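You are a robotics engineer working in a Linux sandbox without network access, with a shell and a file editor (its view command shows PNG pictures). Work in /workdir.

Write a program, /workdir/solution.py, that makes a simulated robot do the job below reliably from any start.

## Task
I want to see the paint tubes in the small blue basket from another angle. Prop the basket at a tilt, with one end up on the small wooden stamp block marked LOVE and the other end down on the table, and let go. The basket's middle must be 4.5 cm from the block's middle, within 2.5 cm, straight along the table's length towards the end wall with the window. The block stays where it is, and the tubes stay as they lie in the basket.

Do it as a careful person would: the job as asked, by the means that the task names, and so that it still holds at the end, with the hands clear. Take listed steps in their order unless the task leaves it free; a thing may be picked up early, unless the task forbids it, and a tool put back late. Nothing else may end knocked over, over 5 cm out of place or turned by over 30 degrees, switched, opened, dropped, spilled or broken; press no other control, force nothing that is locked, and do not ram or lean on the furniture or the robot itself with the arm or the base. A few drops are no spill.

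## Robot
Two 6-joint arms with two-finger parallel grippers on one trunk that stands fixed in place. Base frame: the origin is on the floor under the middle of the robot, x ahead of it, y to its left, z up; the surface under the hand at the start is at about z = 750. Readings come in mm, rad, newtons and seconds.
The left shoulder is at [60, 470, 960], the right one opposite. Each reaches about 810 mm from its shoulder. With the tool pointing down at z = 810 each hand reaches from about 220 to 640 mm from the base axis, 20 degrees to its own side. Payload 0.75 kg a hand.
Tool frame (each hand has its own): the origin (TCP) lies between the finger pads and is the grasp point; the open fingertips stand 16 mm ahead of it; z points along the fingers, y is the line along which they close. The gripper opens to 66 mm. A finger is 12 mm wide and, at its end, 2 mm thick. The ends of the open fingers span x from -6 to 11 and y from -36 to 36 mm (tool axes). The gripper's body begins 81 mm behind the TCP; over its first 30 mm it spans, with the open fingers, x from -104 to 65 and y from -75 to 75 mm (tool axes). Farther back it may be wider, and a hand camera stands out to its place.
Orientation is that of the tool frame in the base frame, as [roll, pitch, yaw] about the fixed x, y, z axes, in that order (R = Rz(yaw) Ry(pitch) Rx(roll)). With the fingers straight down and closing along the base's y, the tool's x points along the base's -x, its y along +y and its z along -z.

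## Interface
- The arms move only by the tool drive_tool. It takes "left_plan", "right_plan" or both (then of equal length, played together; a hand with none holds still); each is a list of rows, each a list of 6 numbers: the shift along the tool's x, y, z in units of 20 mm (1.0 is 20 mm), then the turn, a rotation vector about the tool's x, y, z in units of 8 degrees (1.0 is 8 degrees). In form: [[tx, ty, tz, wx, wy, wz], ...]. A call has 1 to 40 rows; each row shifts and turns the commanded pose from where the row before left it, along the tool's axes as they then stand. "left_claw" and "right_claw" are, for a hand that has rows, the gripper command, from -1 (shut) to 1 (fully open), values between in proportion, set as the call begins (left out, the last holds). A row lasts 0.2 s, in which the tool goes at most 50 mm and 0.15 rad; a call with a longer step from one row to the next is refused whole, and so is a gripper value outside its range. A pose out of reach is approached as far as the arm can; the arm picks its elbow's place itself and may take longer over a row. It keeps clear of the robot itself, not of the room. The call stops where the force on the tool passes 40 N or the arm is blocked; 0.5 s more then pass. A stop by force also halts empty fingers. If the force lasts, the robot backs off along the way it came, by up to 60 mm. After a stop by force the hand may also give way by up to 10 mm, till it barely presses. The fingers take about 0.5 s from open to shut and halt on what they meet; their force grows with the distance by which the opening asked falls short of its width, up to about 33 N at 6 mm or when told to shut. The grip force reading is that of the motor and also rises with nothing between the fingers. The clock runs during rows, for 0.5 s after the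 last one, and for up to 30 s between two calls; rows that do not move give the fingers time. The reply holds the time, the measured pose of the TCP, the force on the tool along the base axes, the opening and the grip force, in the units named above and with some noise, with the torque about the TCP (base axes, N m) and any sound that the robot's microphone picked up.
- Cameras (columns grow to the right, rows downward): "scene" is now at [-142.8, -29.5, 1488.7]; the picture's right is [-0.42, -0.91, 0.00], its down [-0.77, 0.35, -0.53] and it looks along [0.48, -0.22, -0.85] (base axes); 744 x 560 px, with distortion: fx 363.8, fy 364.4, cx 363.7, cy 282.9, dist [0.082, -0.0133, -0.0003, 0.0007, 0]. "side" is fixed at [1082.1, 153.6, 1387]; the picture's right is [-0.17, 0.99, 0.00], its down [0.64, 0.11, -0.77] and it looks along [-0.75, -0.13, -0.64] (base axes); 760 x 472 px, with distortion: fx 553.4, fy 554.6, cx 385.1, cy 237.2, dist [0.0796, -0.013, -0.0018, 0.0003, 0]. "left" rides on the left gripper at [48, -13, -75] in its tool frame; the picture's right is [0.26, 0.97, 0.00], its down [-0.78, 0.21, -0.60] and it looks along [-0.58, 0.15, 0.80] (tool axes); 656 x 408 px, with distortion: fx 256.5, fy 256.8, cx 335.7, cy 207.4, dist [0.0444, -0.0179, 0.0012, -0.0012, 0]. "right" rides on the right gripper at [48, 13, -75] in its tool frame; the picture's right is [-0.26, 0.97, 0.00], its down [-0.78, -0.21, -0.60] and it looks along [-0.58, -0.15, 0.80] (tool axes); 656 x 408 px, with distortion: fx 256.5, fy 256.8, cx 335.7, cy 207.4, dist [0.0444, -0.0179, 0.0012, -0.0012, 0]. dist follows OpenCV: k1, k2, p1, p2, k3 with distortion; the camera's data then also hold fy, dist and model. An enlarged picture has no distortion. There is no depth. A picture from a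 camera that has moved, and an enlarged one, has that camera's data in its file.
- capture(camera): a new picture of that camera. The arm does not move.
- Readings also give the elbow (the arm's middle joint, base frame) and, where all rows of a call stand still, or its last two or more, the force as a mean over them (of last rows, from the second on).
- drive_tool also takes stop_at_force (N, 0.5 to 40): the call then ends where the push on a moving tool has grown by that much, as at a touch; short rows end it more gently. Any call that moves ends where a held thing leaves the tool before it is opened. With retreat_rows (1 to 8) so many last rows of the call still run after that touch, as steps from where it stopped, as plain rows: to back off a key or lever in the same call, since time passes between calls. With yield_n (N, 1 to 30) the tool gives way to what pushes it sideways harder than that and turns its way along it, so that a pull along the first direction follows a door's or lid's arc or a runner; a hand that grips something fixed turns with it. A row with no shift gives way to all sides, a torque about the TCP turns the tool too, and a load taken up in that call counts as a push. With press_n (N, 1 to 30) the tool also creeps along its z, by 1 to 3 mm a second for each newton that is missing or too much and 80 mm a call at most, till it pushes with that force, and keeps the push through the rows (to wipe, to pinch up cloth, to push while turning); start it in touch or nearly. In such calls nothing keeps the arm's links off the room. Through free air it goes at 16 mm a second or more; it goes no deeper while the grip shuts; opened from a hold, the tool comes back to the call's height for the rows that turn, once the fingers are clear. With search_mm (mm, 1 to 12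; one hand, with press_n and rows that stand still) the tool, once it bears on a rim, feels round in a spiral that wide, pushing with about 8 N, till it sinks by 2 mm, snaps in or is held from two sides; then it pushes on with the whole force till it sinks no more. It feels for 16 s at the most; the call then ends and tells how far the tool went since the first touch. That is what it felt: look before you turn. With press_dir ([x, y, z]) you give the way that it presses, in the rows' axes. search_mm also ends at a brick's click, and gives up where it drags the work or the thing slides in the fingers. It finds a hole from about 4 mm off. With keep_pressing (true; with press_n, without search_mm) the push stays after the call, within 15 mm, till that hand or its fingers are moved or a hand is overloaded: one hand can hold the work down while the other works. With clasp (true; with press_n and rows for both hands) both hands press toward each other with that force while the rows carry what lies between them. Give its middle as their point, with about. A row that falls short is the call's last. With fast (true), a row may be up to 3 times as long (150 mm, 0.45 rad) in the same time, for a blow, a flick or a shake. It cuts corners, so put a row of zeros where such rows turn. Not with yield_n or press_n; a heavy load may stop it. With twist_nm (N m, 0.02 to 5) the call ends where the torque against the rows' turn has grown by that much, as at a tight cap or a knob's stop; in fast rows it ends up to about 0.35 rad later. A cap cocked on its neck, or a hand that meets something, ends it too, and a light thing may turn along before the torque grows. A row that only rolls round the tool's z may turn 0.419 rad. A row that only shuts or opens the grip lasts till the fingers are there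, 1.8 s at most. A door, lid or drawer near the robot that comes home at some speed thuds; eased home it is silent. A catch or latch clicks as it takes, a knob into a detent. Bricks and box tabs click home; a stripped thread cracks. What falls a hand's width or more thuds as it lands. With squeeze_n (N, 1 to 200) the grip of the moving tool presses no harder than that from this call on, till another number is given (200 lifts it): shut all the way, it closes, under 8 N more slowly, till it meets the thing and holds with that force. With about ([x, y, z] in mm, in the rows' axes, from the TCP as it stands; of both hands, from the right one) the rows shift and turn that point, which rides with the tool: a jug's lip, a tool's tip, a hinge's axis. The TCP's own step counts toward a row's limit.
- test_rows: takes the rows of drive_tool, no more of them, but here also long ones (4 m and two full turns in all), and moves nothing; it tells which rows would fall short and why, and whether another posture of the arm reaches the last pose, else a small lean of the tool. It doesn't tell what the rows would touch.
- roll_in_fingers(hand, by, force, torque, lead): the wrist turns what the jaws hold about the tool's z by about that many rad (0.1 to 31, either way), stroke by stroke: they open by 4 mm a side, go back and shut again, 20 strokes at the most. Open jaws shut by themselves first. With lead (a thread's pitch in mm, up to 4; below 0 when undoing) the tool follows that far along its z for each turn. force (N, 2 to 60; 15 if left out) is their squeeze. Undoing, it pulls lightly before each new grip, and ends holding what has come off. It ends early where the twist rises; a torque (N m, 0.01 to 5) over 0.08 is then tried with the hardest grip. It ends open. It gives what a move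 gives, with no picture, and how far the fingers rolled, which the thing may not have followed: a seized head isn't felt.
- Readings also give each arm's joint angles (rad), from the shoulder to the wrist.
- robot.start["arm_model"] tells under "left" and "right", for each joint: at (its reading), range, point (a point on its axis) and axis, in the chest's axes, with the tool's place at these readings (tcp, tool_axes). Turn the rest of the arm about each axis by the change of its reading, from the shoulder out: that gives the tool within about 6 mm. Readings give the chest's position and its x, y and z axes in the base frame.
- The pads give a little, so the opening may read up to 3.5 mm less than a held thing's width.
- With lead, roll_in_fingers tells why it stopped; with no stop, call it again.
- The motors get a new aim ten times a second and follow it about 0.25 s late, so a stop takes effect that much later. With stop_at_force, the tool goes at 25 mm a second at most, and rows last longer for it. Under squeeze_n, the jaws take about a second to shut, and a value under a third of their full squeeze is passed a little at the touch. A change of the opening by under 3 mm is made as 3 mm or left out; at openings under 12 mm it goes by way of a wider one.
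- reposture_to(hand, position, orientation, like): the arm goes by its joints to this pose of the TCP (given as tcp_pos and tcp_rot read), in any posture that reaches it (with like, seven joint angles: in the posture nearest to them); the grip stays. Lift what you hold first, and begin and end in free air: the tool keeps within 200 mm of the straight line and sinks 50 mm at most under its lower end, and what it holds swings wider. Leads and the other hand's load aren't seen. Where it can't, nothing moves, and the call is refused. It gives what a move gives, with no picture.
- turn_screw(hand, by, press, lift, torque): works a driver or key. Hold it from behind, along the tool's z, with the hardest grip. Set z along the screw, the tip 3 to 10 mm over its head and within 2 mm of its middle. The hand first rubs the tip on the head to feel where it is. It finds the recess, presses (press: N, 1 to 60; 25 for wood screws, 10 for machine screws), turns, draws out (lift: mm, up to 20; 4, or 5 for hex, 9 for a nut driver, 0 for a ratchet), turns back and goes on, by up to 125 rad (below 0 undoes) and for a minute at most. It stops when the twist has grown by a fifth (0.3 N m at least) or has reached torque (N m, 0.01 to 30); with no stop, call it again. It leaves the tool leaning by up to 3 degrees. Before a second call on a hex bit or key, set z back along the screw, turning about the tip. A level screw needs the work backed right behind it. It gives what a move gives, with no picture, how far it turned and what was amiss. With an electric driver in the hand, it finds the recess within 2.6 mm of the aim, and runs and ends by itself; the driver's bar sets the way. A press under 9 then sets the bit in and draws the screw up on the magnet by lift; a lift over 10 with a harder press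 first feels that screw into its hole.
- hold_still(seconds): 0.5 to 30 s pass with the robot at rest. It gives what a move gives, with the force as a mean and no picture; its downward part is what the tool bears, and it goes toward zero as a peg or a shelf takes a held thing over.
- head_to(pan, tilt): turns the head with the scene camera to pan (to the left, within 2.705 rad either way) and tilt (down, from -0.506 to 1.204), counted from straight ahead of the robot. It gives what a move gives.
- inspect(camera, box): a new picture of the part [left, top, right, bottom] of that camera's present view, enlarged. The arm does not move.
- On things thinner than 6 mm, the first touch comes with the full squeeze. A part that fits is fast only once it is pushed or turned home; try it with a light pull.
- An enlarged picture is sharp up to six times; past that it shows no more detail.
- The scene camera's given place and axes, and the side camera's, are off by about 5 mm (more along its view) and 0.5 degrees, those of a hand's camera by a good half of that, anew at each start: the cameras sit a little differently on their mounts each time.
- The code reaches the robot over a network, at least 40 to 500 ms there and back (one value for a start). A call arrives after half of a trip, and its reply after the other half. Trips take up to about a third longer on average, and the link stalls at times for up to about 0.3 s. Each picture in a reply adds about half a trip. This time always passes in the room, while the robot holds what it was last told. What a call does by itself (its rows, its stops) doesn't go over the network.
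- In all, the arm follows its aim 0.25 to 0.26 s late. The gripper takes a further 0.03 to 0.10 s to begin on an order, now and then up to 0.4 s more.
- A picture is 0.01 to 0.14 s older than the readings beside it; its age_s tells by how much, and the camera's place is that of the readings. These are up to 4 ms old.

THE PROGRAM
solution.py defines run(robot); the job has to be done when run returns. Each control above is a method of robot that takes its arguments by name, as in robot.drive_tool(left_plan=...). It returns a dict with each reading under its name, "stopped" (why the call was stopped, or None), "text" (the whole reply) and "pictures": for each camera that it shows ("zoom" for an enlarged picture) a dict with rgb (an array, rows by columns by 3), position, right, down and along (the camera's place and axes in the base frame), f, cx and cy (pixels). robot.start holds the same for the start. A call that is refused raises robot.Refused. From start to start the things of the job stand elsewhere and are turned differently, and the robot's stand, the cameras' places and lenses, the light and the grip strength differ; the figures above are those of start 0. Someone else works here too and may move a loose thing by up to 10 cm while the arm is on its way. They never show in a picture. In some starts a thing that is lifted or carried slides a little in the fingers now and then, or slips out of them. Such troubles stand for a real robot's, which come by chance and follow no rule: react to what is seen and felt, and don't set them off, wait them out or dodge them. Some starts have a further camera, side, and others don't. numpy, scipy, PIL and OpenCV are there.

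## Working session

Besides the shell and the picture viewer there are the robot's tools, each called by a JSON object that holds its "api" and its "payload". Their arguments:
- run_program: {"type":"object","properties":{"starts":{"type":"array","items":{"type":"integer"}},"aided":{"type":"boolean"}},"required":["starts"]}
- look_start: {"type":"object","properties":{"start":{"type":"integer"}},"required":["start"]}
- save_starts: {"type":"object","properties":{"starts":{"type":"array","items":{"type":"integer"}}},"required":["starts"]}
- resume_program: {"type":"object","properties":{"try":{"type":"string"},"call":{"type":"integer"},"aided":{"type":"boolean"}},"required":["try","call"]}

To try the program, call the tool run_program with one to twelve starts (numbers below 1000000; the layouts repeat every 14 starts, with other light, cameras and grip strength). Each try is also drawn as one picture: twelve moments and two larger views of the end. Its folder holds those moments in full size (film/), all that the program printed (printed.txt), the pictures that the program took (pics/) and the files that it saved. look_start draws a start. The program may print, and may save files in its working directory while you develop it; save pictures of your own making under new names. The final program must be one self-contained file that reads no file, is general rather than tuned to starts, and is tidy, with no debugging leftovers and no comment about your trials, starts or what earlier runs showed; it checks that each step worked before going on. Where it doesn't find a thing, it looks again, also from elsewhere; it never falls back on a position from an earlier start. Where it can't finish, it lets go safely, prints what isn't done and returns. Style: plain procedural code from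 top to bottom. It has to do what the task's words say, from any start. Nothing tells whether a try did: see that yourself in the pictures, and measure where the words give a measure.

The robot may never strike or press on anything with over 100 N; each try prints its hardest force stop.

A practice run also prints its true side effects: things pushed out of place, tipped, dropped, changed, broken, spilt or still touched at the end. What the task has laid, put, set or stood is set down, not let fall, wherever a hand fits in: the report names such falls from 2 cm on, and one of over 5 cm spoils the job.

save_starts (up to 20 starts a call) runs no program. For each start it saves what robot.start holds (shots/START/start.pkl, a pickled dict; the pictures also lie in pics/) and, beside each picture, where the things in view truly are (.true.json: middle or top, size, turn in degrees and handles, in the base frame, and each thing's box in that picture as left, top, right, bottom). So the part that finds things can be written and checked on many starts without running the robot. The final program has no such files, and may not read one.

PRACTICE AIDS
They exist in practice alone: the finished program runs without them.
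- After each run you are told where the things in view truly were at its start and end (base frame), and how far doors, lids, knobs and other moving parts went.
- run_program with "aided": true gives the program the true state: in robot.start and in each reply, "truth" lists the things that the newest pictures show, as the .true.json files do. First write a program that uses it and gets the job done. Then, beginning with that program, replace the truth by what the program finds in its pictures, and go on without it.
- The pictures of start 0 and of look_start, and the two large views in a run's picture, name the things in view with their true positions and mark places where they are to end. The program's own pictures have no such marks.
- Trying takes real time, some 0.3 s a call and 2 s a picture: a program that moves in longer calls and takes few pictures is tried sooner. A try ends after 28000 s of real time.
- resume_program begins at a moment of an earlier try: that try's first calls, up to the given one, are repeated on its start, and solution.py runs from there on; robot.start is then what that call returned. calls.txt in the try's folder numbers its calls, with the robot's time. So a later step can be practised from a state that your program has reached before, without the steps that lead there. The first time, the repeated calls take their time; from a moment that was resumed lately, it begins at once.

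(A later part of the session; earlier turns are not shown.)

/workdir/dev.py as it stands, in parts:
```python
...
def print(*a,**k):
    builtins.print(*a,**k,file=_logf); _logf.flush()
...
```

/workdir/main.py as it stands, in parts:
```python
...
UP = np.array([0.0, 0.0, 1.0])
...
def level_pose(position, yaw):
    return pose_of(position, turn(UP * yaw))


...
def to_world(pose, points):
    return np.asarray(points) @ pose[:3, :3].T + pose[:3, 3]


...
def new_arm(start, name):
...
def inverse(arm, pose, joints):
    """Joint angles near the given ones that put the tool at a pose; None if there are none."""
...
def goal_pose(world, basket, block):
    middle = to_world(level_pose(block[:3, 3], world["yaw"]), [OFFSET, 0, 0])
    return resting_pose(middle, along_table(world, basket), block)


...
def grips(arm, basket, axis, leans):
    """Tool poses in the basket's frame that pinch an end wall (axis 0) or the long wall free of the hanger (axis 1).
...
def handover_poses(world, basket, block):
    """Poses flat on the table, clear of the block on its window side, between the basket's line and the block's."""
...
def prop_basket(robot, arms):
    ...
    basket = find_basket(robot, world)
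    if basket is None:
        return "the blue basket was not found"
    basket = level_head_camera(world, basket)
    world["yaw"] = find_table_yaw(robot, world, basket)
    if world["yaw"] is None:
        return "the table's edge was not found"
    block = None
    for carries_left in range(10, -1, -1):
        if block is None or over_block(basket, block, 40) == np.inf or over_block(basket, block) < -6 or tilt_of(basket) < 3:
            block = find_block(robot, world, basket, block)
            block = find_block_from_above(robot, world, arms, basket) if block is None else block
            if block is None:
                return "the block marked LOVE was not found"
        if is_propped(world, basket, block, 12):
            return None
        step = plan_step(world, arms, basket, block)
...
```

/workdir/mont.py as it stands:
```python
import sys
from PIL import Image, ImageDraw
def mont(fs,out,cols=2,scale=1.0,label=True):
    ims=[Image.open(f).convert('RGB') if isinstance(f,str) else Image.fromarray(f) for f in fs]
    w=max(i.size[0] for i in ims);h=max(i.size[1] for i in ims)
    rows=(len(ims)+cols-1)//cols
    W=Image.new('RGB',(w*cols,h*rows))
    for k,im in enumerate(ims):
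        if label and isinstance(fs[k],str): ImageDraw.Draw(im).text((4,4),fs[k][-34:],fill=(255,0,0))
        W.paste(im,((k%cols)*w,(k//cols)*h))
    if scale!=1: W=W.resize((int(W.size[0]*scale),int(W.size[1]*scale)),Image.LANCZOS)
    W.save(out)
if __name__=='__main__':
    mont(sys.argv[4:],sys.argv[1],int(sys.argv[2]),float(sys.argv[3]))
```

```bash
cd /workdir; cat dev.py; ls runs; ls runs/007_start0; cat runs/007_start0/out.txt | cut -c1-220
```

```text
import builtins
np.set_printoptions(precision=1,suppress=True,linewidth=200)
_logf=open('out.txt','w')
def print(*a,**k):
    builtins.print(*a,**k,file=_logf); _logf.flush()
_last={}; _T={}; _n=[0]; _clock=[0]
def _note(o):
    _clock[0]=o.get('clock',_clock[0])
    for t in o.get('truth',[]):
        if t['name'] in('small basket','rubber stamp'): _T[t['name']]=t
    tb=[t for t in o.get('truth',[]) if t['name']=='paint tube']
    if len(tb)==2: _T['tubes']=tb
    s=_T.get('rubber stamp')
    if s and _last.get('s')!=(s['centre'],s['yaw'],s['tilt']):
        _last['s']=(s['centre'],s['yaw'],s['tilt']); print('  TRUE BLOCK',_n[0],_last['s'])
class _R:
    def __init__(s,r): s.r=r; s.start=r.start; s.Refused=r.Refused; _note(r.start)
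    def __getattr__(s,n):
        def f(**k):
            o=getattr(s.r,n)(**k); _n[0]+=1; _note(o); return o
        return f
def _P(p):
    if p is None: return 'None'
    return '%s y%.1f p%.1f r%.1f'%(p[:3,3],np.degrees(yaw_of(p)),np.degrees(np.arcsin(-p[2,0])),np.degrees(np.arcsin(p[2,1])))
def _tr():
    t=_T.get('small basket')
    return '' if not t else '| true %s y%d t%d foot%d'%(np.int32(t['centre']),t['yaw'],t['tilt'],t['foot_top_z'][0]-750)
def _wrap(name,fmt):
    f=globals()[name]
    def g(*a,**k):
        r=f(*a,**k); m=fmt(r,*a)
        if m: print('%d t%.0f'%(_n[0],_clock[0]),name,m)
        return r
    globals()[name]=g
def _hold(arm,r):
    if r is None: return ''
    h=np.linalg.inv(r)@(arm['pose'] if arm['error'] is None else pose_of(arm['pose'][:3,3]+arm['error'][:3,3],arm['error'][:3,:3]@arm['pose'][:3,:3]))
    return 'tcp%s'%h[:3,3]
_wrap('find_basket',lambda r,*a:_P(r)+_tr())
_wrap('find_block',lambda r,*a:_P(r))
_wrap('find_block_from_above',lambda r,*a:_P(r))
_wrap('track_basket',lambda r,rb,w,e:'FAILED' if r is None else ('jump %.1f '%apart(r,e)+_P(r)+_tr() if apart(r,e)>6 else ''))
_wrap('hand_view',lambda r,rb,arm,b:'FAILED' if r is None else 'E %s %s'%(arm['error'][:3,3],np.degrees(turn_vector(arm['error'][:3,:3]))))
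_wrap('plan_step',lambda r,*a:'None' if r is None else '%s lean %.0f %s -> %s'%(r[0]['name'],np.degrees(np.arccos(-r[1][2,2])),r[1][:3,3],_P(r[2])))
_wrap('pinch',lambda r,rb,w,arm,*a:_P(r)+' gap %s '%arm['gap']+_hold(arm,r)+_tr())
_wrap('steer',lambda r,rb,w,arm,b,t,s:'LOST' if r is None else 'err%s %s low %.1f '%(r[:3,3]-t[:3,3],np.degrees(turn_vector(r[:3,:3]@t[:3,:3].T)),over_table(r))+_hold(arm,r)+_tr())
_run=run
def run(robot):
    _run(_R(robot))
    t,s=_T.get('small basket'),_T.get('rubber stamp')
    if t:
        a=np.array([1,1,0])/2**.5; b=np.cross(UP,a); d=np.array(t['centre'])-s['centre']
        print('END along %.1f side %.1f'%(d@a,d@b),_tr(),'tubes',[(round((np.array(x['centre'])-t['centre'])@a),round((np.array(x['centre'])-t['centre'])@b),x['yaw']) for x in _T['tubes']],'t',_clock[0])
002_start0
003_start0
004_start0
004_start1
005_start0
006_start1
006_start10
006_start11
006_start12
006_start2
006_start3
006_start4
006_start5
006_start6
006_start7
006_start8
006_start9
007_start0
007_start12
calls.txt
film
film.png
out.txt
pics
printed.txt
solution.py
  TRUE BLOCK 0 ([412.0, -82.0, 762.0], -45.0, 0)
4 t7 find_basket [622.6 160.8 743.6] y45.2 p0.1 r0.4| true [627 152 789] y-45 t0 foot0
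8 t7 find_block [416.4 -81.5 774. ] y-45.0 p-0.0 r0.0
8 t7 plan_step left lean 15 [-83.5   0.   40.8] -> [499.5  30.5 750. ] y45.1 p-0.0 r0.0
12 t16 hand_view E [2.  0.3 6.3] [-0.2 -1.8 -0.5]
19 t26 pinch [628.  159.7 750.2] y45.2 p-0.1 r-0.2 gap 2.2 tcp[-82.7   0.4  38.1]| true [628 153 789] y-45 t0 foot0
21 t28 steer err[ -3.5   1.6 -10.2] [0.  1.7 0.1] low 0.9 tcp[-84.1   0.3  37.7]| true [626 155 792] y-45 t2 foot0
23 t30 steer err[ -3.3   2.2 -10.5] [0.6 1.1 0.1] low 1.9 tcp[-83.8   0.4  37.3]| true [626 155 792] y-45 t1 foot1
The left arm stopped: stopped in row 3 (left hand): the force on the tool passed its limit at 40 N (the readings are from after the stop); the commanded pose is now the measured one
25 t32 steer err[ -4.6   2.2 -11.9] [0.7 1.  0.1] low 0.7 tcp[-83.2   0.1  37.2]| true [625 155 790] y-45 t1 foot0
27 t34 steer err[ 0.4 -0.3  0.9] [-0.6 -0.1  0.3] low 4.0 tcp[-83.6  -0.2  37.7]| true [625 155 794] y-45 t0 foot4
29 t36 steer err[1.6 0.2 3. ] [-0.  -0.4 -0. ] low 0.3 tcp[-83.3   0.4  37.6]| true [626 155 790] y-45 t0 foot0
34 t44 find_basket [625.5 161.5 750. ] y45.5 p-0.0 r-0.0| true [626 155 789] y-45 t0 foot0
36 t44 find_block [416.4 -81.5 774. ] y-45.0 p-0.0 r0.0
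36 t44 plan_step left lean 15 [-83.5   0.   40.8] -> [505.5  24.5 750. ] y45.1 p-0.0 r0.0
40 t53 hand_view E [ 2.4 -0.4  5.9] [-0.1 -1.9 -0.4]
45 t62 pinch None gap 29.9 | true [626 155 789] y-45 t0 foot0
49 t70 find_basket [625.5 161.5 750. ] y45.5 p-0.0 r-0.0| true [626 155 789] y-45 t0 foot0
51 t70 find_block [416.4 -81.5 774. ] y-45.0 p-0.0 r0.0
51 t70 plan_step left lean 15 [-83.5   0.   40.8] -> [505.5  24.5 750. ] y45.1 p-0.0 r0.0
55 t79 hand_view E [ 2.1 -0.2  6. ] [-0.1 -1.9 -0.4]
65 t94 pinch [626.4 162.9 750.2] y45.7 p-0.1 r-0.1 gap 2.2 tcp[-83.4   0.7  36.4]| true [627 156 789] y-45 t0 foot0
67 t96 steer err[-2.4 -0.9 -5.9] [-1.   1.3  0.1] low 5.6 tcp[-83.8   0.7  35.7]| true [625 156 797] y-45 t2 foot5
69 t97 steer err[-1.1  2.  -4.1] [0.1 0.6 0.2] low 9.1 tcp[-83.7   0.6  35.5]| true [626 158 798] y-45 t1 foot8
71 t101 steer err[-0.8 -0.  -4.2] [-0.2  0.3  0.1] low 9.2 tcp[-83.5   1.8  35.2]| true [596 122 799] y-45 t0 foot9
73 t104 track_basket FAILED
73 t104 steer err[-1.3  2.3 -4.2] [0.4 0.5 0.1] low 9.2 tcp[-83.5   1.8  35.2]| true [565  88 798] y-45 t1 foot8
75 t108 track_basket FAILED
75 t108 steer err[0.7 0.3 0.5] [ 0.4 -0.1 -0.1] low 13.8 tcp[-83.4   1.8  35.2]| true [535  53 789] y-45 t0 foot0
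77 t111 track_basket FAILED
77 t111 steer err[0.4 0.5 0.3] [-0.2 -0.3  0.1] low 14.0 tcp[-83.5   1.7  35.1]| true [504  18 790] y-45 t1 foot0
79 t113 track_basket jump 15.5 [506.8  21.  748.8] y45.6 p-0.4 r-0.9| true [506  15 789] y-45 t0 foot0
79 t113 steer err[ 1.  -4.2 -5.2] [-0.3 -0.9  0.3] low -2.5 tcp[-81.4   1.8  50.4]| true [506  15 789] y-45 t0 foot0
81 t115 track_basket FAILED
81 t115 steer err[ 0.  -1.1  1.3] [ 0.1 -0.4 -0.2] low -1.3 tcp[-81.4   1.9  50.4]| true [506  15 789] y-45 t1 foot0
86 t123 find_basket [505.4  20.6 750.1] y45.4 p-0.0 r-0.1| true [506  15 789] y-45 t0 foot0
88 t123 find_block [416.4 -81.5 774. ] y-45.0 p-0.0 r0.0
88 t123 plan_step right lean 20 [-27.   48.4  45.8] -> [448.1 -49.7 750. ] y45.1 p-0.0 r0.0
92 t131 hand_view FAILED
92 t131 pinch None gap 65.9 | true [506  15 789] y-45 t0 foot0
95 t136 find_basket [505.4  20.6 750.1] y45.4 p-0.1 r-0.1| true [506  15 789] y-45 t0 foot0
97 t136 find_block [416.4 -81.5 774. ] y-45.0 p-0.0 r0.0
97 t136 plan_step right lean 20 [-27.   48.4  45.8] -> [448.1 -49.7 750. ] y45.1 p-0.0 r0.0
101 t144 hand_view FAILED
101 t144 pinch None gap 65.9 | true [506  15 789] y-45 t0 foot0
104 t149 find_basket [505.4  20.6 750.1] y45.4 p-0.1 r-0.1| true [506  15 789] y-45 t0 foot0
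106 t149 find_block [416.4 -81.5 774. ] y-45.0 p-0.0 r0.0
106 t149 plan_step right lean 20 [-27.   48.4  45.8] -> [448.1 -49.7 750. ] y45.1 p-0.0 r0.0
110 t157 hand_view FAILED
110 t157 pinch None gap 65.9 | true [506  15 789] y-45 t0 foot0
113 t162 find_basket [505.4  20.6 750.1] y45.4 p-0.0 r-0.1| true [506  15 789] y-45 t0 foot0
115 t162 find_block [416.4 -81.5 774. ] y-45.0 p-0.0 r0.0
115 t162 plan_step right lean 20 [-27.   48.4  45.8] -> [448.1 -49.7 750. ] y45.1 p-0.0 r0.0
119 t169 hand_view FAILED
119 t169 pinch None gap 65.9 | true [506  15 789] y-45 t0 foot0
122 t174 find_basket [505.4  20.6 750.1] y45.4 p-0.0 r-0.1| true [506  15 789] y-45 t0 foot0
124 t174 find_block [416.4 -81.5 774. ] y-45.0 p-0.0 r0.0
124 t174 plan_step right lean 20 [-27.   48.4  45.8] -> [448.1 -49.7 750. ] y45.1 p-0.0 r0.0
128 t182 hand_view FAILED
128 t182 pinch None gap 65.9 | true [506  15 789] y-45 t0 foot0
131 t187 find_basket [505.4  20.6 750.1] y45.4 p-0.0 r-0.1| true [506  15 789] y-45 t0 foot0
133 t187 find_block [416.4 -81.5 774. ] y-45.0 p-0.0 r0.0
133 t187 plan_step right lean 20 [-27.   48.4  45.8] -> [448.1 -49.7 750. ] y45.1 p-0.0 r0.0
137 t195 hand_view FAILED
137 t195 pinch None gap 65.9 | true [506  15 789] y-45 t0 foot0
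140 t200 find_basket [505.4  20.6 750.1] y45.4 p-0.1 r-0.1| true [506  15 789] y-45 t0 foot0
142 t200 find_block [416.4 -81.5 774. ] y-45.0 p-0.0 r0.0
142 t200 plan_step right lean 20 [-27.   48.4  45.8] -> [448.1 -49.7 750. ] y45.1 p-0.0 r0.0
146 t208 hand_view FAILED
146 t208 pinch None gap 65.9 | true [506  15 789] y-45 t0 foot0
149 t213 find_basket [505.4  20.6 750.1] y45.4 p-0.1 r-0.1| true [506  15 789] y-45 t0 foot0
151 t213 find_block [416.4 -81.5 774. ] y-45.0 p-0.0 r0.0
151 t213 plan_step right lean 20 [-27.   48.4  45.8] -> [448.1 -49.7 750. ] y45.1 p-0.0 r0.0
Not done: the basket would not settle.
END along 135.1 side 2.1 | true [506  15 789] y-45 t0 foot0 tubes [(0, 31, -45.0), (0, -16, -45.0)] t 213.0
```

```bash
cd /workdir; sed -n 330,432p main.py
```

```text
    on_outline = np.sum(EDGE_FACES * eye > BASKET / 2, axis=1) == 1
    first, second = CORNERS[EDGES[on_outline].T] * BASKET / 2 - eye
    normals = np.cross(first, second)
    normals *= (np.sign(normals @ eye) / np.linalg.norm(normals, axis=1))[:, None]
    angles = rays @ pose[:3, :3] @ normals.T
    return angles.max(axis=1) * np.linalg.norm(first + second, axis=1)[angles.argmax(axis=1)] / 2


def nudged(pose, change):
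    return pose_of(pose[:3, 3] + change[:3], turn(change[3:] / 100) @ pose[:3, :3])


def fit_basket(view, guesses, slack):
    """The basket's pose from its outline, starting from guesses that may be off by the slack; None if none fits."""
    eye, outline = view["pose"][:3, 3], blue_outline(view)
    on_table, free = np.eye(6)[:, [0, 1, 5]], np.eye(6)
    best, most = None, 100
    for pose in guesses:
        rays = outline[outside_by(pose, eye, outline) < slack]
        if len(rays) < most:
            continue
        for moves, scale in ((on_table, slack / 4), (free, 3), (free, 1), (free, 0.3)):
            fit = least_squares(lambda x: outside_by(nudged(pose, moves @ x), eye, rays), np.zeros(moves.shape[1]),
                                loss="cauchy", f_scale=scale, max_nfev=25, xtol=1e-3, ftol=1e-4)
            pose = nudged(pose, moves @ fit.x)
        fitting = np.abs(fit.fun) < 0.6
        well_fixed = np.linalg.eigvalsh(fit.jac.T @ fit.jac)[0] > 0.02
        near_table = -35 < pose[2, 3] - TABLE_Z < 110 and tilt_of(pose) < 35
        if well_fixed and near_table and fitting.sum() > max(most, 0.6 * len(rays)):
            best, most = pose, fitting.sum()
            if fitting.mean() > 0.9:
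                break
    return best


def track_basket(robot, world, expected):
    return fit_basket(zoom(robot, world, basket_middle(expected), 125), [expected], 30)


def hanger_side(view, basket):
    """The sign of the basket's y on the side of its wire hanger, judged where that would stand against the table."""
    far = -np.sign(to_local(basket, view["pose"][:3, 3])[1])
    bar = np.stack(np.meshgrid(np.linspace(-30, 30, 21), 0, np.linspace(-6, 6, 25), indexing="ij"), axis=-1)[:, 0]
    colours = sample(np.float32(view["rgb"]), to_pixels(view, to_world(basket, bar + HANGER * [0, far, 1])))
    return far if np.mean(np.any(~is_wood(colours), axis=1)) > 0.6 else -far


def head_views(robot, world):
    """The head camera's picture as it stands, then turned to one side after another."""
    yield look(robot, world)
    for pan, tilt in ((-0.1, 0.8), (0.5, 0.8), (-0.8, 0.8), (-0.1, 1.1)):
        yield turn_head(robot, world, pan, tilt)


def find_basket(robot, world):
    """The basket's pose, with its hanger on the side of its -y; None if it is not seen."""
    for wide in head_views(robot, world):
        _, _, stats, centres = cv2.connectedComponentsWithStats(blue_mask(wide["rgb"]))
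        for patch in 1 + np.argsort(-stats[1:, cv2.CC_STAT_AREA])[:6]:
            spot = on_level(wide, centres[patch], TABLE_Z + BASKET[2] / 2)[0]
            scale = np.linalg.norm(spot - wide["pose"][:3, 3]) / wide["lens"][0, 0]
            if np.hypot(*spot[:2]) > 1000 or stats[patch, cv2.CC_STAT_AREA] * scale ** 2 < 4000:
                continue
            view = zoom(robot, world, spot, 135)
            guesses = [level_pose(spot - UP * BASKET[2] / 2, yaw) for yaw in np.radians([45, 75, 15, 105, 165, 135])]
            basket = fit_basket(view, guesses, 40)
            if basket is not None:
                return basket if hanger_side(view, basket) < 0 else basket @ level_pose([0, 0, 0], np.pi)
    return None


def level_head_camera(world, basket):
    """Correct the head camera's mount so that the basket is seen to stand flat on the table; gives its pose then."""
    camera = view_of(world["scene"], world["mount"])["pose"]
    levelling = turn(np.cross(basket[:3, 2], UP))
    fix = pose_of(camera[:3, 3] - levelling @ camera[:3, 3], levelling)
    fix[2, 3] += TABLE_Z - (fix @ basket)[2, 3]
    world["mount"] = world["mount"] @ np.linalg.inv(camera) @ fix @ camera
    return fix @ basket


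def hand_view(robot, arm, basket):
    """A picture of the hand's camera, placed by the basket in it, which also tells where the tool truly is."""
    view = view_of(robot.capture(camera=arm["name"])["pictures"][arm["name"]])
    seen = fit_basket(view, [basket, shifted(basket, UP * 12), shifted(basket, -UP * 12)], 45)
    if seen is None or apart(seen, basket) > 60:
        return None
    fix = basket @ np.linalg.inv(seen)
    arm["error"] = pose_of((fix @ arm["pose"] - arm["pose"])[:3, 3], fix[:3, :3])
    return dict(view, pose=fix @ view["pose"])


# ---------------------------------------------------------------- seeing the table and the block

def find_table_yaw(robot, world, basket):
    """The direction along the table to the window, which is on the left of whoever faces the table's white apron."""
    for wide in head_views(robot, world):
        view = zoom(robot, world, basket[:3, 3], 330)
        grey = cv2.GaussianBlur(view["rgb"][..., 2], (0, 0), 1.0)
        lines, edges = cv2.createLineSegmentDetector().detect(grey)[0], []
        for ends in [] if lines is None else lines.reshape(-1, 2, 2):
            first, second = on_level(view, ends, TABLE_Z)
            if np.linalg.norm(second - first) < 150:
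```

```bash
cd /workdir; cat runs/007_start12/out.txt | cut -c1-200 | head -50; ls runs/007_start0/pics | tr '\n' ' '; sed -n 20,30p runs/007_start0/calls.txt | cut -c1-400
```

```text
  TRUE BLOCK 0 ([495.0, -92.0, 762.0], -45.0, 0)
4 t7 find_basket [608.8 134.3 741.7] y45.0 p-0.1 r0.2| true [607 130 789] y-45 t0 foot0
8 t7 find_block [503.1 -96.7 774. ] y-45.0 p-0.0 r0.0
8 t7 plan_step left lean 20 [-83.5   0.   40.8] -> [540.1  61.5 750. ] y45.0 p-0.0 r0.0
12 t16 hand_view E [6.6 0.8 8.2] [-3.1  0.9  3.4]
24 t34 pinch [608.9 130.3 750.9] y45.1 p0.2 r-0.1 gap 2.2 tcp[-82.3  -0.3  37.8]| true [606 129 789] y-45 t0 foot0
26 t35 steer err[ -2.   2. -10.] [-0.9  1.9 -0.1] low 0.5 tcp[-82.8   0.   37.4]| true [606 132 792] y-45 t2 foot0
28 t37 steer err[ 1.2  2.9 -4.2] [0.1 0.4 0.5] low 9.2 tcp[-82.4   0.2  37.5]| true [608 132 799] y-45 t0 foot9
30 t41 track_basket FAILED
30 t41 steer err[ 1.1 -0.1 -1.3] [-0.1 -0.1  0.3] low 12.5 tcp[-82.4   0.1  37.5]| true [573  95 800] y-45 t0 foot11
32 t44 track_basket FAILED
32 t44 steer err[ 0.1  1.  -4.9] [ 0.3  0.3 -0.2] low 8.7 tcp[-82.4   0.2  37.5]| true [537  61 795] y-45 t1 foot5
34 t46 track_basket FAILED
34 t46 steer err[-0.8 -0.6 -1.1] [ 0.  -0.  -0.1] low 2.8 tcp[-82.4   0.2  37.5]| true [536  61 790] y-45 t1 foot0
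36 t48 track_basket FAILED
36 t48 steer err[0.3 0.1 3.4] [ 0.1 -0.1 -0.1] low 1.2 tcp[-82.3   0.2  37.5]| true [537  60 789] y-45 t0 foot0
41 t59 find_basket [539.3  61.5 750.2] y44.8 p-0.0 r0.0| true [537  60 789] y-45 t0 foot0
43 t59 find_block [503.1 -96.7 774. ] y-45.0 p-0.0 r0.0
43 t59 plan_step right lean 35 [-27.   48.4  45.8] -> [534.9 -64.9 750. ] y45.0 p-0.0 r0.0
47 t67 hand_view FAILED
47 t67 pinch None gap 65.9 | true [537  60 789] y-45 t0 foot0
50 t72 find_basket [539.3  61.5 750.2] y44.8 p-0.0 r0.0| true [537  60 789] y-45 t0 foot0
52 t72 find_block [503.1 -96.7 774. ] y-45.0 p-0.0 r0.0
52 t72 plan_step right lean 35 [-27.   48.4  45.8] -> [534.9 -64.9 750. ] y45.0 p-0.0 r0.0
56 t80 hand_view FAILED
56 t80 pinch None gap 65.9 | true [537  60 789] y-45 t0 foot0
59 t85 find_basket [539.3  61.5 750.2] y44.7 p-0.0 r0.0| true [537  60 789] y-45 t0 foot0
61 t85 find_block [503.1 -96.7 774. ] y-45.0 p-0.0 r0.0
61 t85 plan_step right lean 35 [-27.   48.4  45.8] -> [534.9 -64.9 750. ] y45.0 p-0.0 r0.0
65 t93 hand_view FAILED
65 t93 pinch None gap 65.9 | true [537  60 789] y-45 t0 foot0
68 t99 find_basket [539.2  61.5 750.2] y44.8 p-0.0 r0.0| true [537  60 789] y-45 t0 foot0
70 t99 find_block [503.1 -96.7 774. ] y-45.0 p-0.0 r0.0
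70 t99 plan_step right lean 35 [-27.   48.4  45.8] -> [534.9 -64.9 750. ] y45.0 p-0.0 r0.0
74 t106 hand_view FAILED
74 t106 pinch None gap 65.9 | true [537  60 789] y-45 t0 foot0
77 t112 find_basket [539.3  61.5 750.2] y44.7 p-0.0 r0.0| true [537  60 789] y-45 t0 foot0
79 t112 find_block [503.1 -96.7 774. ] y-45.0 p-0.0 r0.0
79 t112 plan_step right lean 35 [-27.   48.4  45.8] -> [534.9 -64.9 750. ] y45.0 p-0.0 r0.0
83 t119 hand_view FAILED
83 t119 pinch None gap 65.9 | true [537  60 789] y-45 t0 foot0
86 t125 find_basket [539.3  61.5 750.2] y44.8 p-0.0 r0.0| true [537  60 789] y-45 t0 foot0
88 t125 find_block [503.1 -96.7 774. ] y-45.0 p-0.0 r0.0
88 t125 plan_step right lean 35 [-27.   48.4  45.8] -> [534.9 -64.9 750. ] y45.0 p-0.0 r0.0
92 t132 hand_view FAILED
92 t132 pinch None gap 65.9 | true [537  60 789] y-45 t0 foot0
95 t138 find_basket [539.3  61.5 750.2] y44.8 p-0.0 r0.0| true [537  60 789] y-45 t0 foot0
97 t138 find_block [503.1 -96.7 774. ] y-45.0 p-0.0 r0.0
97 t138 plan_step right lean 35 [-27.   48.4  45.8] -> [534.9 -64.9 750. ] y45.0 p-0.0 r0.0
101 t145 hand_view FAILED
000_left.json 000_left.png 000_right.json 000_right.png 000_scene.json 000_scene.png 000_side.json 000_side.png 004_scene.json 004_scene.png 005_zoom.json 005_zoom.png 006_scene.json 006_scene.png 007_zoom.json 007_zoom.png 008_zoom.json 008_zoom.png 009_zoom.json 009_zoom.png 013_zoom.json 013_zoom.png 014_left.json 014_left.png 018_zoom.json 018_zoom.png 020_zoom.json 020_zoom.png 023_zoom.json 023_zoom.png 025_zoom.json 025_zoom.png 027_zoom.json 027_zoom.png 030_zoom.json 030_zoom.png 032_zoom.json 032_zoom.png 034_zoom.json 034_zoom.png 040_scene.json 040_scene.png 041_zoom.json 041_zoom.png 042_zoom.json 042_zoom.png 043_zoom.json 043_zoom.png 047_zoom.json 047_zoom.png 048_left.json 048_left.png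 059_scene.json 059_scene.png 060_zoom.json 060_zoom.png 061_zoom.json 061_zoom.png 062_zoom.json 062_zoom.png 066_zoom.json 066_zoom.png 067_left.json 067_left.png 074_zoom.json 074_zoom.png 077_zoom.json 077_zoom.png 079_zoom.json 079_zoom.png 081_zoom.json 081_zoom.png 084_zoom.json 084_zoom.png 086_zoom.json 086_zoom.png 089_zoom.json 089_zoom.png 091_zoom.json 091_zoom.png 094_zoom.json 094_zoom.png 096_zoom.json 096_zoom.png 098_zoom.json 098_zoom.png 103_scene.json 103_scene.png 104_zoom.json 104_zoom.png 105_zoom.json 105_zoom.png 106_zoom.json 106_zoom.png 110_zoom.json 110_zoom.png 111_right.json 111_right.png 113_scene.json 113_scene.png 114_zoom.json 114_zoom.png 115_zoom.json 115_zoom.png 116_zoom.json 116_zoom.png 120_zoom.json 120_zoom.png 121_right.json 121_right.png 123_scene.json 123_scene.png 124_zoom.json 124_zoom.png 125_zoom.json 125_zoom.png 126_zoom.json 126_zoom.png 129_zoom.json 129_zoom.png 130_right.json 130_right.png 133_scene.json 133_scene.png 134_zoom.json 134_zoom.png 135_zoom.json 135_zoom.png 136_zoom.json 136_zoom.png 139_zoom.json 139_zoom.png 140_right.json 140_right.png 143_scene.json 143_scene.png 144_zoom.json 144_zoom.png 145_zoom.json 145_zoom.png 146_zoom.json 146_zoom.png 149_zoom.json 149_zoom.png 150_right.json 150_right.png 153_scene.json 153_scene.png 154_zoom.json 154_zoom.png 155_zoom.json 155_zoom.png 156_zoom.json 156_zoom.png 159_zoom.json 159_zoom.png 160_right.json 160_right.png 163_scene.json 163_scene.png 164_zoom.json 164_zoom.png 165_zoom.json 165_zoom.png 166_zoom.json 166_zoom.png 169_zoom.json 169_zoom.png 170_right.json 170_right.png 173_scene.json 173_scene.png 174_zoom.json 174_zoom.png 175_zoom.json 175_zoom.png 176_zoom.json 176_zoom.png 20 28.1 s drive_tool
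21 28.3 s inspect
22 30.0 s drive_tool
23 30.3 s inspect
24 31.6 s drive_tool
25 31.9 s inspect
26 33.6 s drive_tool
27 33.8 s inspect
28 35.7 s drive_tool
29 35.9 s inspect
30 39.1 s drive_tool
```

```bash
cd /workdir; P=runs/007_start0/pics; python3 mont.py m.png 3 0.8 $P/111_right.png $P/110_zoom.png $P/086_zoom.png $P/089_zoom.png $P/091_zoom.png $P/096_zoom.png; cat $P/111_right.json | head -c 700
```

```text
{"position": [406.2, -61.5, 988.3], "right": [-0.5215, 0.8484, 0.0911], "down": [0.5183, 0.2302, 0.8236], "along": [0.6778, 0.4767, -0.5598], "f": 256.5, "cx": 335.7, "cy": 207.4, "fy": 256.8, "dist": [0.0444, -0.0179, 0.0012, -0.0012, 0], "model": "radial", "age_s": 0.029}
```

View /workdir/m.png

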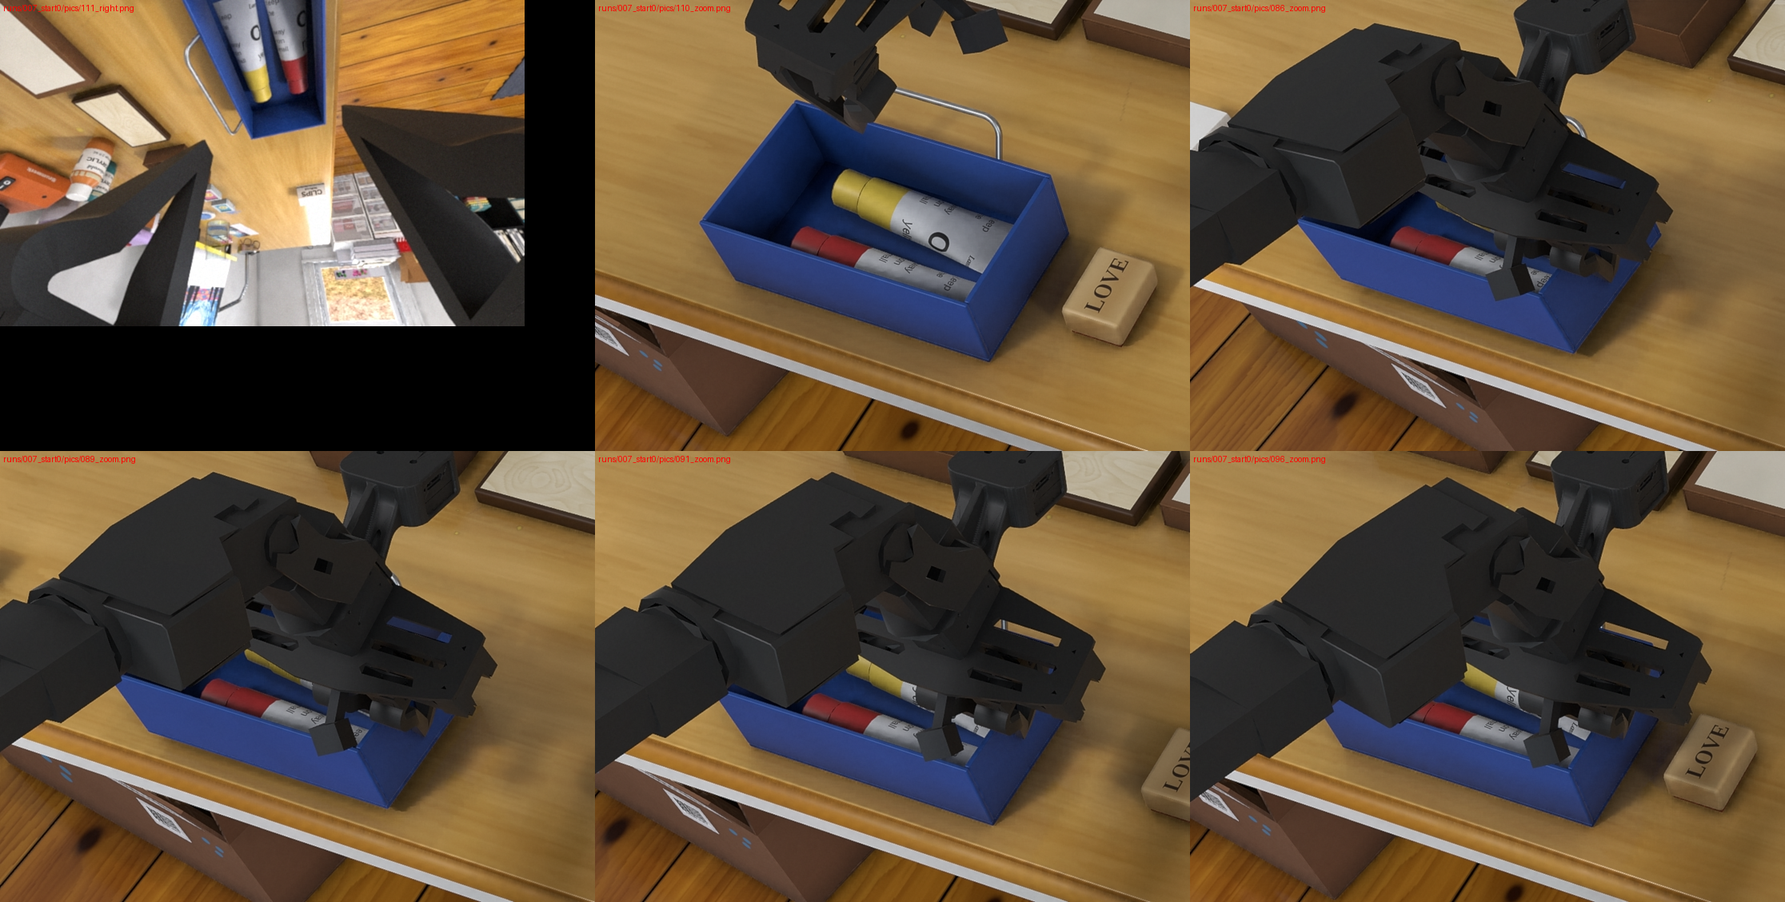

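```bash
cd /workdir; python3 - <<'E'
s=open('dev.py').read()
s=s.replace("""_run=run
""","""_mv=open('moves.txt','w')
_play=play
def play(robot,arm,aims,**o):
    j0=arm['joints']; r=_play(robot,arm,aims,**o)
    with np.printoptions(precision=2):
        builtins.print(_n[0],arm['name'][0],'q',np.degrees(arm['joints']).round(1),'want',np.degrees(aims[-1]-j0),'moved',np.degrees(arm['joints']-j0),'lag',np.degrees(arm['joints']-aims[-1]),'F',_F.get(arm['name']),'gap',arm['gap'],'' if r else 'STOP',file=_mv,flush=True)
    return r
_run=run
""")
s=s.replace("_last={};","_F={}; _last={};")
s=s.replace("    for t in o.get('truth',[]):\n        if t['name'] in(","    for h in('left','right'):\n        if h+'_force' in o: _F[h]=[round(x) for x in o[h+'_force']]\n    for t in o.get('truth',[]):\n        if t['name'] in(")
open('dev.py','w').write(s)
m=open('main.py').read()
m=m.replace("for carries_left in range(10, -1, -1):","for carries_left in range(1, -1, -1):")
open('solution.py','w').write(m+s)
E
```

```text
(no output)
```

{"api": "run_program", "payload": {"starts": [0], "aided": true}}

```text
start 0: the program crashed; ended at 50 s after 39 calls; force stops 2, the hardest at 40 N; side effects: desk basket is still touched; picture: runs/008_start0/film.png
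truly, at the start (base frame, mm): small basket middle [627.0, 152.0, 789.0], turned -45.0 degrees; craft table top [467.0, -325.0, 750.0], turned -45.0 degrees; rubber stamp middle [412.0, -82.0, 762.0], turned -45.0 degrees; badge front middle [523.0, -283.0, 754.0], turned -135.0 degrees; badge back middle [467.0, -339.0, 753.0], turned -135.0 degrees; gift box lid middle [619.0, -201.0, 760.0], turned -135.0 degrees; badge front middle [566.0, -325.0, 754.0], turned -135.0 degrees; badge back middle [509.0, -382.0, 753.0], turned -135.0 degrees; plain card middle [410.0, -438.0, 750.0], turned -135.0 degrees; wooden rosette middle [672.0, -261.0, 754.0], turned -135.0 degrees; wooden plaque middle [693.0, -106.0, 756.0], turned -135.0 degrees; badge front middle [608.0, -367.0, 754.0], turned -135.0 degrees; badge back middle [552.0, -424.0, 753.0], turned -135.0 degrees; paint tube middle [607.0, 174.0, 767.0], turned -45.0 degrees; paint tube middle [639.0, 142.0, 767.0], turned -45.0 degrees; separated paint bottle middle [774.0, -138.0, 800.0], turned -135.0 degrees
truly, at the end (base frame, mm): small basket middle [531.0, 58.0, 800.0], turned -45.0 degrees; craft table top [467.0, -325.0, 750.0], turned -45.0 degrees; paint tube middle [542.0, 48.0, 778.0], turned -45.0 degrees; paint tube middle [510.0, 80.0, 778.0], turned -45.0 degrees; rubber stamp middle [412.0, -82.0, 762.0], turned -45.0 degrees; wooden plaque middle [693.0, -106.0, 756.0], turned -135.0 degrees; gift box lid middle [619.0, -201.0, 760.0], turned -135.0 degrees; badge front middle [523.0, -283.0, 754.0], turned -135.0 degrees; kraft gift box middle [778.0, -14.0, 765.0], turned -135.0 degrees; wooden rosette middle [672.0, -261.0, 754.0], turned -135.0 degrees; separated paint bottle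 middle [774.0, -138.0, 800.0], turned -135.0 degrees; badge front middle [566.0, -325.0, 754.0], turned -135.0 degrees; badge back middle [467.0, -339.0, 753.0], turned -135.0 degrees; plain card middle [410.0, -438.0, 750.0], turned -135.0 degrees; gift tag middle [308.0, -513.0, 751.0], turned -135.0 degrees; badge back middle [509.0, -382.0, 753.0], turned -135.0 degrees
    result = trf(vector_fun.fun, vector_fun.jac, x0, f0, J0, lb, ub, ftol, xtol,
                 gtol, max_nfev, x_scale, loss_function, tr_solver,
                 tr_options.copy(), verbose, callback=callback_wrapped)
    return trf_no_bounds(
        fun, jac, x0, f0, J0, ftol, xtol, gtol, max_nfev, x_scale,
        loss_function, tr_solver, tr_options, verbose, callback=callback)
    f_new = fun(x_new)
    self._update_fun()
    ~~~~~~~~~~~~~~~~^^
    self.f = self.fun_wrapped(xp_copy(self.x))
             ~~~~~~~~~~~~~~~~^^^^^^^^^^^^^^^^^
    return np.atleast_1d(self.fun(x))
                         ~~~~~~~~^^^
    return self.f(x, *self.args, **self.kwargs)
           ~~~~~~^^^^^^^^^^^^^^^^^^^^^^^^^^^^^^
  File "solution.py", line 352, in <lambda>
    fit = least_squares(lambda x: outside_by(nudged(pose, moves @ x), eye, rays), np.zeros(moves.shape[1]),
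                                  ~~~~~~~~~~^^^^^^^^^^^^^^^^^^^^^^^^^^^^^^^^^^^^
  File "solution.py", line 335, in outside_by
    return angles.max(axis=1) * np.linalg.norm(first + second, axis=1)[angles.argmax(axis=1)] / 2
           ~~~~~~~~~~^^^^^^^^
    return umr_maximum(a, axis, None, out, keepdims, initial, where)
ValueError: zero-size array to reduction operation maximum which has no identity
```

```bash
cd /workdir; cat runs/008_start0/out.txt | cut -c1-200; sed 's/  */ /g' runs/008_start0/moves.txt | cut -c1-230
```

```text
  TRUE BLOCK 0 ([412.0, -82.0, 762.0], -45.0, 0)
4 t7 find_basket [622.6 160.8 743.6] y45.2 p0.1 r0.4| true [627 152 789] y-45 t0 foot0
8 t7 find_block [416.4 -81.6 774. ] y-45.0 p-0.0 r0.0
8 t7 plan_step left lean 15 [-83.5   0.   40.8] -> [499.5  30.4 750. ] y45.1 p-0.0 r0.0
12 t16 hand_view E [ 1.8 -0.3  6.3] [-0.  -1.8 -0.4]
21 t29 pinch [627.7 158.8 750.3] y45.3 p-0.0 r-0.3 gap 2.2 tcp[-83.8  -1.8  40.3]| true [628 152 789] y-45 t0 foot0
23 t31 steer err[ -3.7   1.8 -11.2] [ 0.1  1.5 -0.2] low 0.3 tcp[-84.1  -1.8  40.7]| true [625 154 791] y-45 t2 foot0
25 t33 steer err[ -2.    0.8 -10.4] [-0.3  1.1  0.2] low 1.7 tcp[-84.1  -1.9  39.8]| true [627 153 792] y-45 t1 foot1
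27 t35 steer err[-1.   0.1 -9.3] [-0.1  0.7 -0.1] low 3.5 tcp[-84.3  -1.3  38.6]| true [628 152 793] y-45 t1 foot3
The left arm stopped: stopped in row 4 (left hand): the force on the tool passed its limit at 40 N (the readings are from after the stop); the commanded pose is now the measured one
29 t37 steer err[ 27.2  30.2 -10.6] [-0.3  1.   0. ] low 1.6 tcp[-84.8  -1.7  39.6]| true [624 151 792] y-45 t1 foot1
The left arm stopped: stopped in row 4 (left hand): the force on the tool passed its limit at 40 N (the readings are from after the stop); the commanded pose is now the measured one
31 t38 steer err[27.9 29.6 -5.2] [-0.4  0.7  0. ] low 7.5 tcp[-84.2  -2.3  40.8]| true [624 150 798] y-45 t1 foot7
33 t41 steer err[1.7 0.4 3.2] [-0.3 -0.6 -0.3] low 16.4 tcp[-83.5  -1.   38.6]| true [598 121 806] y-45 t0 foot16
35 t45 track_basket FAILED
35 t45 steer err[0.  0.7 0.2] [ 0.2 -0.7 -0.1] low 12.9 tcp[-83.5  -1.   38.6]| true [564  89 803] y-45 t1 foot13
37 t48 track_basket FAILED
37 t48 steer err[-3.1  5.4 -4.3] [0.5 0.2 0.3] low 8.9 tcp[-83.6  -0.9  38.7]| true [529  60 797] y-45 t1 foot7
1 r q [ 30. -16.5 102.5 0.4 92.7 29.6] want [-13.67 -37.47 25.1 0. 10.4 -13.65] moved [-13.75 -36.78 24.69 0.29 10.08 -13.98] lag [-0.08 0.69 -0.4 0.29 -0.32 -0.33] F [10, 7, 4] gap 65.9 
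2 l q [ 3.5 -17.9 104. 0.6 92.7 3.5] want [-36.73 -26.72 24.3 0. 0.46 -36.71] moved [-37.3 -26.07 24.18 0.57 0. -37.13] lag [-0.57 0.65 -0.12 0.57 -0.46 -0.42] F [13, -2, 6] gap 65.9 
9 l q [ 3.5 -18. 104.2 0.6 92.8 3.5] want [ 0.57 -0.65 0.12 -0.57 0.46 0.42] moved [ 0. -0.11 0.23 0. 0.11 0. ] lag [-0.57 0.53 0.11 0.57 -0.35 -0.42] F [10, -1, 3] gap 65.9 
10 l q [ 26. 45.2 43.1 5.2 77.2 -19. ] want [ 22.66 62.33 -60.78 4.51 -16.14 -22.64] moved [ 22.52 63.2 -61.13 4.64 -15.64 -22.52] lag [-0.14 0.86 -0.36 0.13 0.5 0.12] F [21, -10, 5] gap 65.9 
13 l q [ 26.1 45.2 43.5 5.4 77. -19.1] want [ 0.14 -0.86 0.36 -0.13 -0.5 -0.12] moved [ 0.11 0. 0.4 0.17 -0.17 -0.06] lag [-0.02 0.86 0.05 0.3 0.32 0.06] F [0, 0, -3] gap 29.9 
14 l q [ 35. 57.6 40.6 3.5 68.9 -10.2] want [ 9.09 12.35 -2.67 -2.11 -9.12 8.99] moved [ 8.88 12.38 -2.86 -1.89 -8.08 8.88] lag [-0.21 0.02 -0.19 0.22 1.04 -0.11] F [-26, 19, 1] gap 29.9 
16 l q [ 35.1 60.7 43.6 3.7 61.6 -10.3] want [ 0.21 3.41 3.44 0.26 -7.61 -0.32] moved [ 0.11 3.09 2.98 0.23 -7.33 -0.11] lag [-0.09 -0.31 -0.46 -0.03 0.28 0.2 ] F [7, -5, 4] gap 29.9 
17 l q [ 35.1 61.1 43.8 3.7 62.4 -10.6] want [ 0.09 0.43 0.53 0.03 0.89 -0.42] moved [ 0. 0.4 0.17 0. 0.8 -0.29] lag [-0.09 -0.03 -0.36 -0.03 -0.08 0.13] F [-13, 9, 2] gap 29.9 
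18 l q [ 35.1 61.1 43.4 3.8 62.5 -10.6] want [ 0.09 -1.18 0.36 0.03 -0.75 -0.13] moved [ 0. 0. -0.4 0.06 0.11 0. ] lag [-0.09 1.18 -0.76 0.03 0.86 0.13] F [0, 0, 0] gap 29.9 
20 l q [ 35.1 61.1 43.4 3.8 61.9 -10.6] want [ 0.09 -1.18 0.76 -0.03 -0.86 -0.13] moved [ 0. 0. 0. 0. -0.63 0. ] lag [-0.09 1.18 -0.76 0.03 0.23 0.13] F [18, -12, 0] gap 2.2 
22 l q [ 35.1 61.1 42.3 3.8 64.4 -10.7] want [ 0.09 -2. -0.99 -0.03 2.32 -0.13] moved [ 0. 0. -1.09 0. 2.52 -0.11] lag [-0.09 2. -0.1 0.03 0.2 0.02] F [-13, 9, -6] gap 2.2 
24 l q [35.4 61. 42.5 2.8 63.5 -9.8] want [ 0.44 -2.7 0.75 -1.21 -1.38 0.79] moved [ 0.29 -0.06 0.23 -0.97 -0.92 0.92] lag [-0.15 2.64 -0.52 0.23 0.46 0.12] F [27, -19, -7] gap 2.2 
26 l q [35.6 61. 42.6 2.3 63.3 -9.8] want [ 0.42 -3.31 0.92 -1.19 -0.69 0.28] moved [ 0.17 0. 0.11 -0.52 -0.17 0. ] lag [-0.25 3.31 -0.8 0.68 0.52 -0.28] F [12, -8, -10] gap 2.2 
28 l q [35.9 60.6 43.4 2.4 63. -9.4] want [ 4.82 -5.77 4.84 -2.27 -2.47 5.41] moved [ 0.34 -0.4 0.74 0.11 -0.29 0.4 ] lag [-4.48 5.37 -4.09 2.38 2.19 -5. ] F [-10, 7, -2] gap 2.2 STOP
30 l q [35.9 59.9 43.7 2.3 62.8 -9.3] want [ 4.57 -5.39 3.95 -2.55 -2.07 5.09] moved [ 0. -0.74 0.34 -0.11 -0.23 0.11] lag [-4.57 4.65 -3.6 2.44 1.84 -4.98] F [-19, 13, 1] gap 2.2 STOP
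32 l q [40.1 57.4 47.7 0.1 60.7 -4.7] want [ 4.52 -4.8 3.71 -2.46 -2.04 5.04] moved [ 4.18 -2.46 4.01 -2.18 -2.12 4.58] lag [-0.34 2.34 0.3 0.28 -0.08 -0.45] F [29, -23, -8] gap 2.2 
34 l q [44.9 57. 49.2 -1.8 59.9 0.9] want [ 4.91 -2.34 0.44 -1.38 0.1 5.66] moved [ 4.81 -0.4 1.49 -1.89 -0.8 5.61] lag [-0.09 1.93 1.05 -0.51 -0.9 -0.05] F [6, -5, -8] gap 2.2 
36 l q [49.2 57.3 49.3 -2.5 60.5 6. ] want [ 4.49 1.09 -2.12 -0.28 2.16 4.83] moved [ 4.3 0.29 0.06 -0.74 0.63 5.1 ] lag [-0.19 -0.81 2.17 -0.47 -1.53 0.27] F [-21, 24, 1] gap 2.2 
38 l q [49.3 58.1 47. -2.8 62. 6. ] want [ 0.19 1.22 -3.5 0.33 2.14 -0.56] moved [ 0.06 0.8 -2.29 -0.29 1.49 0. ] lag [-0.14 -0.42 1.21 -0.61 -0.65 0.56] F [-22, 26, 0] gap 2.2 
```

```bash
cd /workdir; cat > an6.py <<'E'
import pickle,json,glob
from main import *
np.set_printoptions(precision=0,suppress=True,linewidth=200)
def truth(k):
    T={}
    for f in glob.glob(f'shots/{k}/pics/*.true.json'):
        d=json.load(open(f))
        for t in (d if isinstance(d,list) else d.get('things',d)):
            T[t['name']]=t
    return T
a=np.array([1,1,0])/2**.5; b=np.cross(UP,a)
def dist(arm,pose):
    q=inverse(arm,pose,arm['parked'])
    d=np.linalg.norm(to_world(pose,[0,0,-200])-arm['points'][1])
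    return '%3.0f%s'%(d,' ' if q is not None else 'x')
if __name__=='__main__':
  for k in range(14):
    st=pickle.load(open(f'shots/{k}/start.pkl','rb')); T=truth(k)
    R,L=[new_arm(st,n) for n in('right','left')]
    c=np.array(T['small basket']['centre'])+7.5*b; c[2]=750
    B=level_pose(c,np.pi/4); s=np.array(T['rubber stamp']['centre'],float); s[2]=774; K=level_pose(s,-np.pi/4)
    w=dict(yaw=np.pi/4); G=goal_pose(w,B,K); H=handover_poses(w,B,K)
    gl=grips(L,B,0,[25,35,45,55])
    print(k,'B u%.0f v%.0f K u%.0f v%.0f'%(c@a,-c@b,s@a,-s@b),'| L far',*[dist(L,B@g) for g in gl[1::2]],'near',*[dist(L,B@g) for g in gl[0:4:2]],'| Lho',*[dist(L,H[0]@g) for g in gl[1::2]],'| Rho',*[dist(R,H[0]@g) for g in grips(R,B,1,[15,25,35,45])],'| RB',*[dist(R,B@g) for g in grips(R,B,1,[35])],'| LG far',*[dist(L,G@g) for g in gl[1::2]])
E
python3 an6.py
```

```text
0 B u551 v328 K u233 v349 | L far 594  567  543  525  near 542  512  | Lho 561  531  505  483  | Rho 588  555  525  499  | RB 706x | LG far 555  525  498  477 
1 B u442 v345 K u223 v402 | L far 571  542  516  496  near 551  521  | Lho 611x 581  555  534  | Rho 574  540  510  484  | RB 595  | LG far 607x 577  551  529 
2 B u518 v318 K u216 v367 | L far 571  544  520  501  near 528  497  | Lho 576  546  520  499  | Rho 568  535  505  479  | RB 675x | LG far 573  543  517  496 
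3 B u457 v380 K u247 v418 | L far 608x 579  554  534  near 586  555  | Lho 630x 600x 574  553  | Rho 597  563  533  507  | RB 607x | LG far 623x 593  567  545 
4 B u512 v381 K u255 v433 | L far 627x 599x 574  555  near 589  559  | Lho 647x 617x 591  570  | Rho 605x 572  542  516  | RB 662x | LG far 639x 609x 582  561 
5 B u540 v303 K u226 v389 | L far 566  539  516  497  near 515  485  | Lho 599  569  543  521  | Rho 577  544  514  488  | RB 698x | LG far 595  564  538  517 
6 B u556 v301 K u238 v405 | L far 571  545  522  504  near 516  486  | Lho 617x 587  561  539  | Rho 589  555  525  499  | RB 715x | LG far 611x 580  554  533 
7 B u443 v386 K u237 v407 | L far 610x 581  556  535  near 591  561  | Lho 618x 588  562  541  | Rho 587  554  523  497  | RB 592  | LG far 612x 582  556  534 
8 B u605 v352 K u276 v410 | L far 640x 614x 591  573  near 577  548  | Lho 628x 598x 572  552  | Rho 626x 593  562  536  | RB 756x | LG far 617x 586  560  539 
9 B u526 v342 K u241 v419 | L far 595  568  544  525  near 551  521  | Lho 631x 601x 575  554  | Rho 591  558  527  501  | RB 679x | LG far 625x 594  568  547 
10 B u481 v325 K u219 v424 | L far 563  535  510  491  near 531  501  | Lho 633x 603x 577  556  | Rho 569  536  505  479  | RB 637x | LG far 630x 600x 574  552 
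11 B u423 v328 K u216 v426 | L far 549  520  494  474  near 534  504  | Lho 634x 604x 578  556  | Rho 566  533  503  476  | RB 579  | LG far 632x 601x 575  554 
12 B u521 v330 K u285 v415 | L far 583  555  531  512  near 539  509  | Lho 634x 605x 579  558  | Rho 635x 602x 571  545  | RB 676x | LG far 622x 592  565  544 
13 B u479 v351 K u258 v380 | L far 587  559  534  514  near 557  527  | Lho 595  565  539  518  | Rho 609x 576  546  520  | RB 631x | LG far 585  555  529  507 
```

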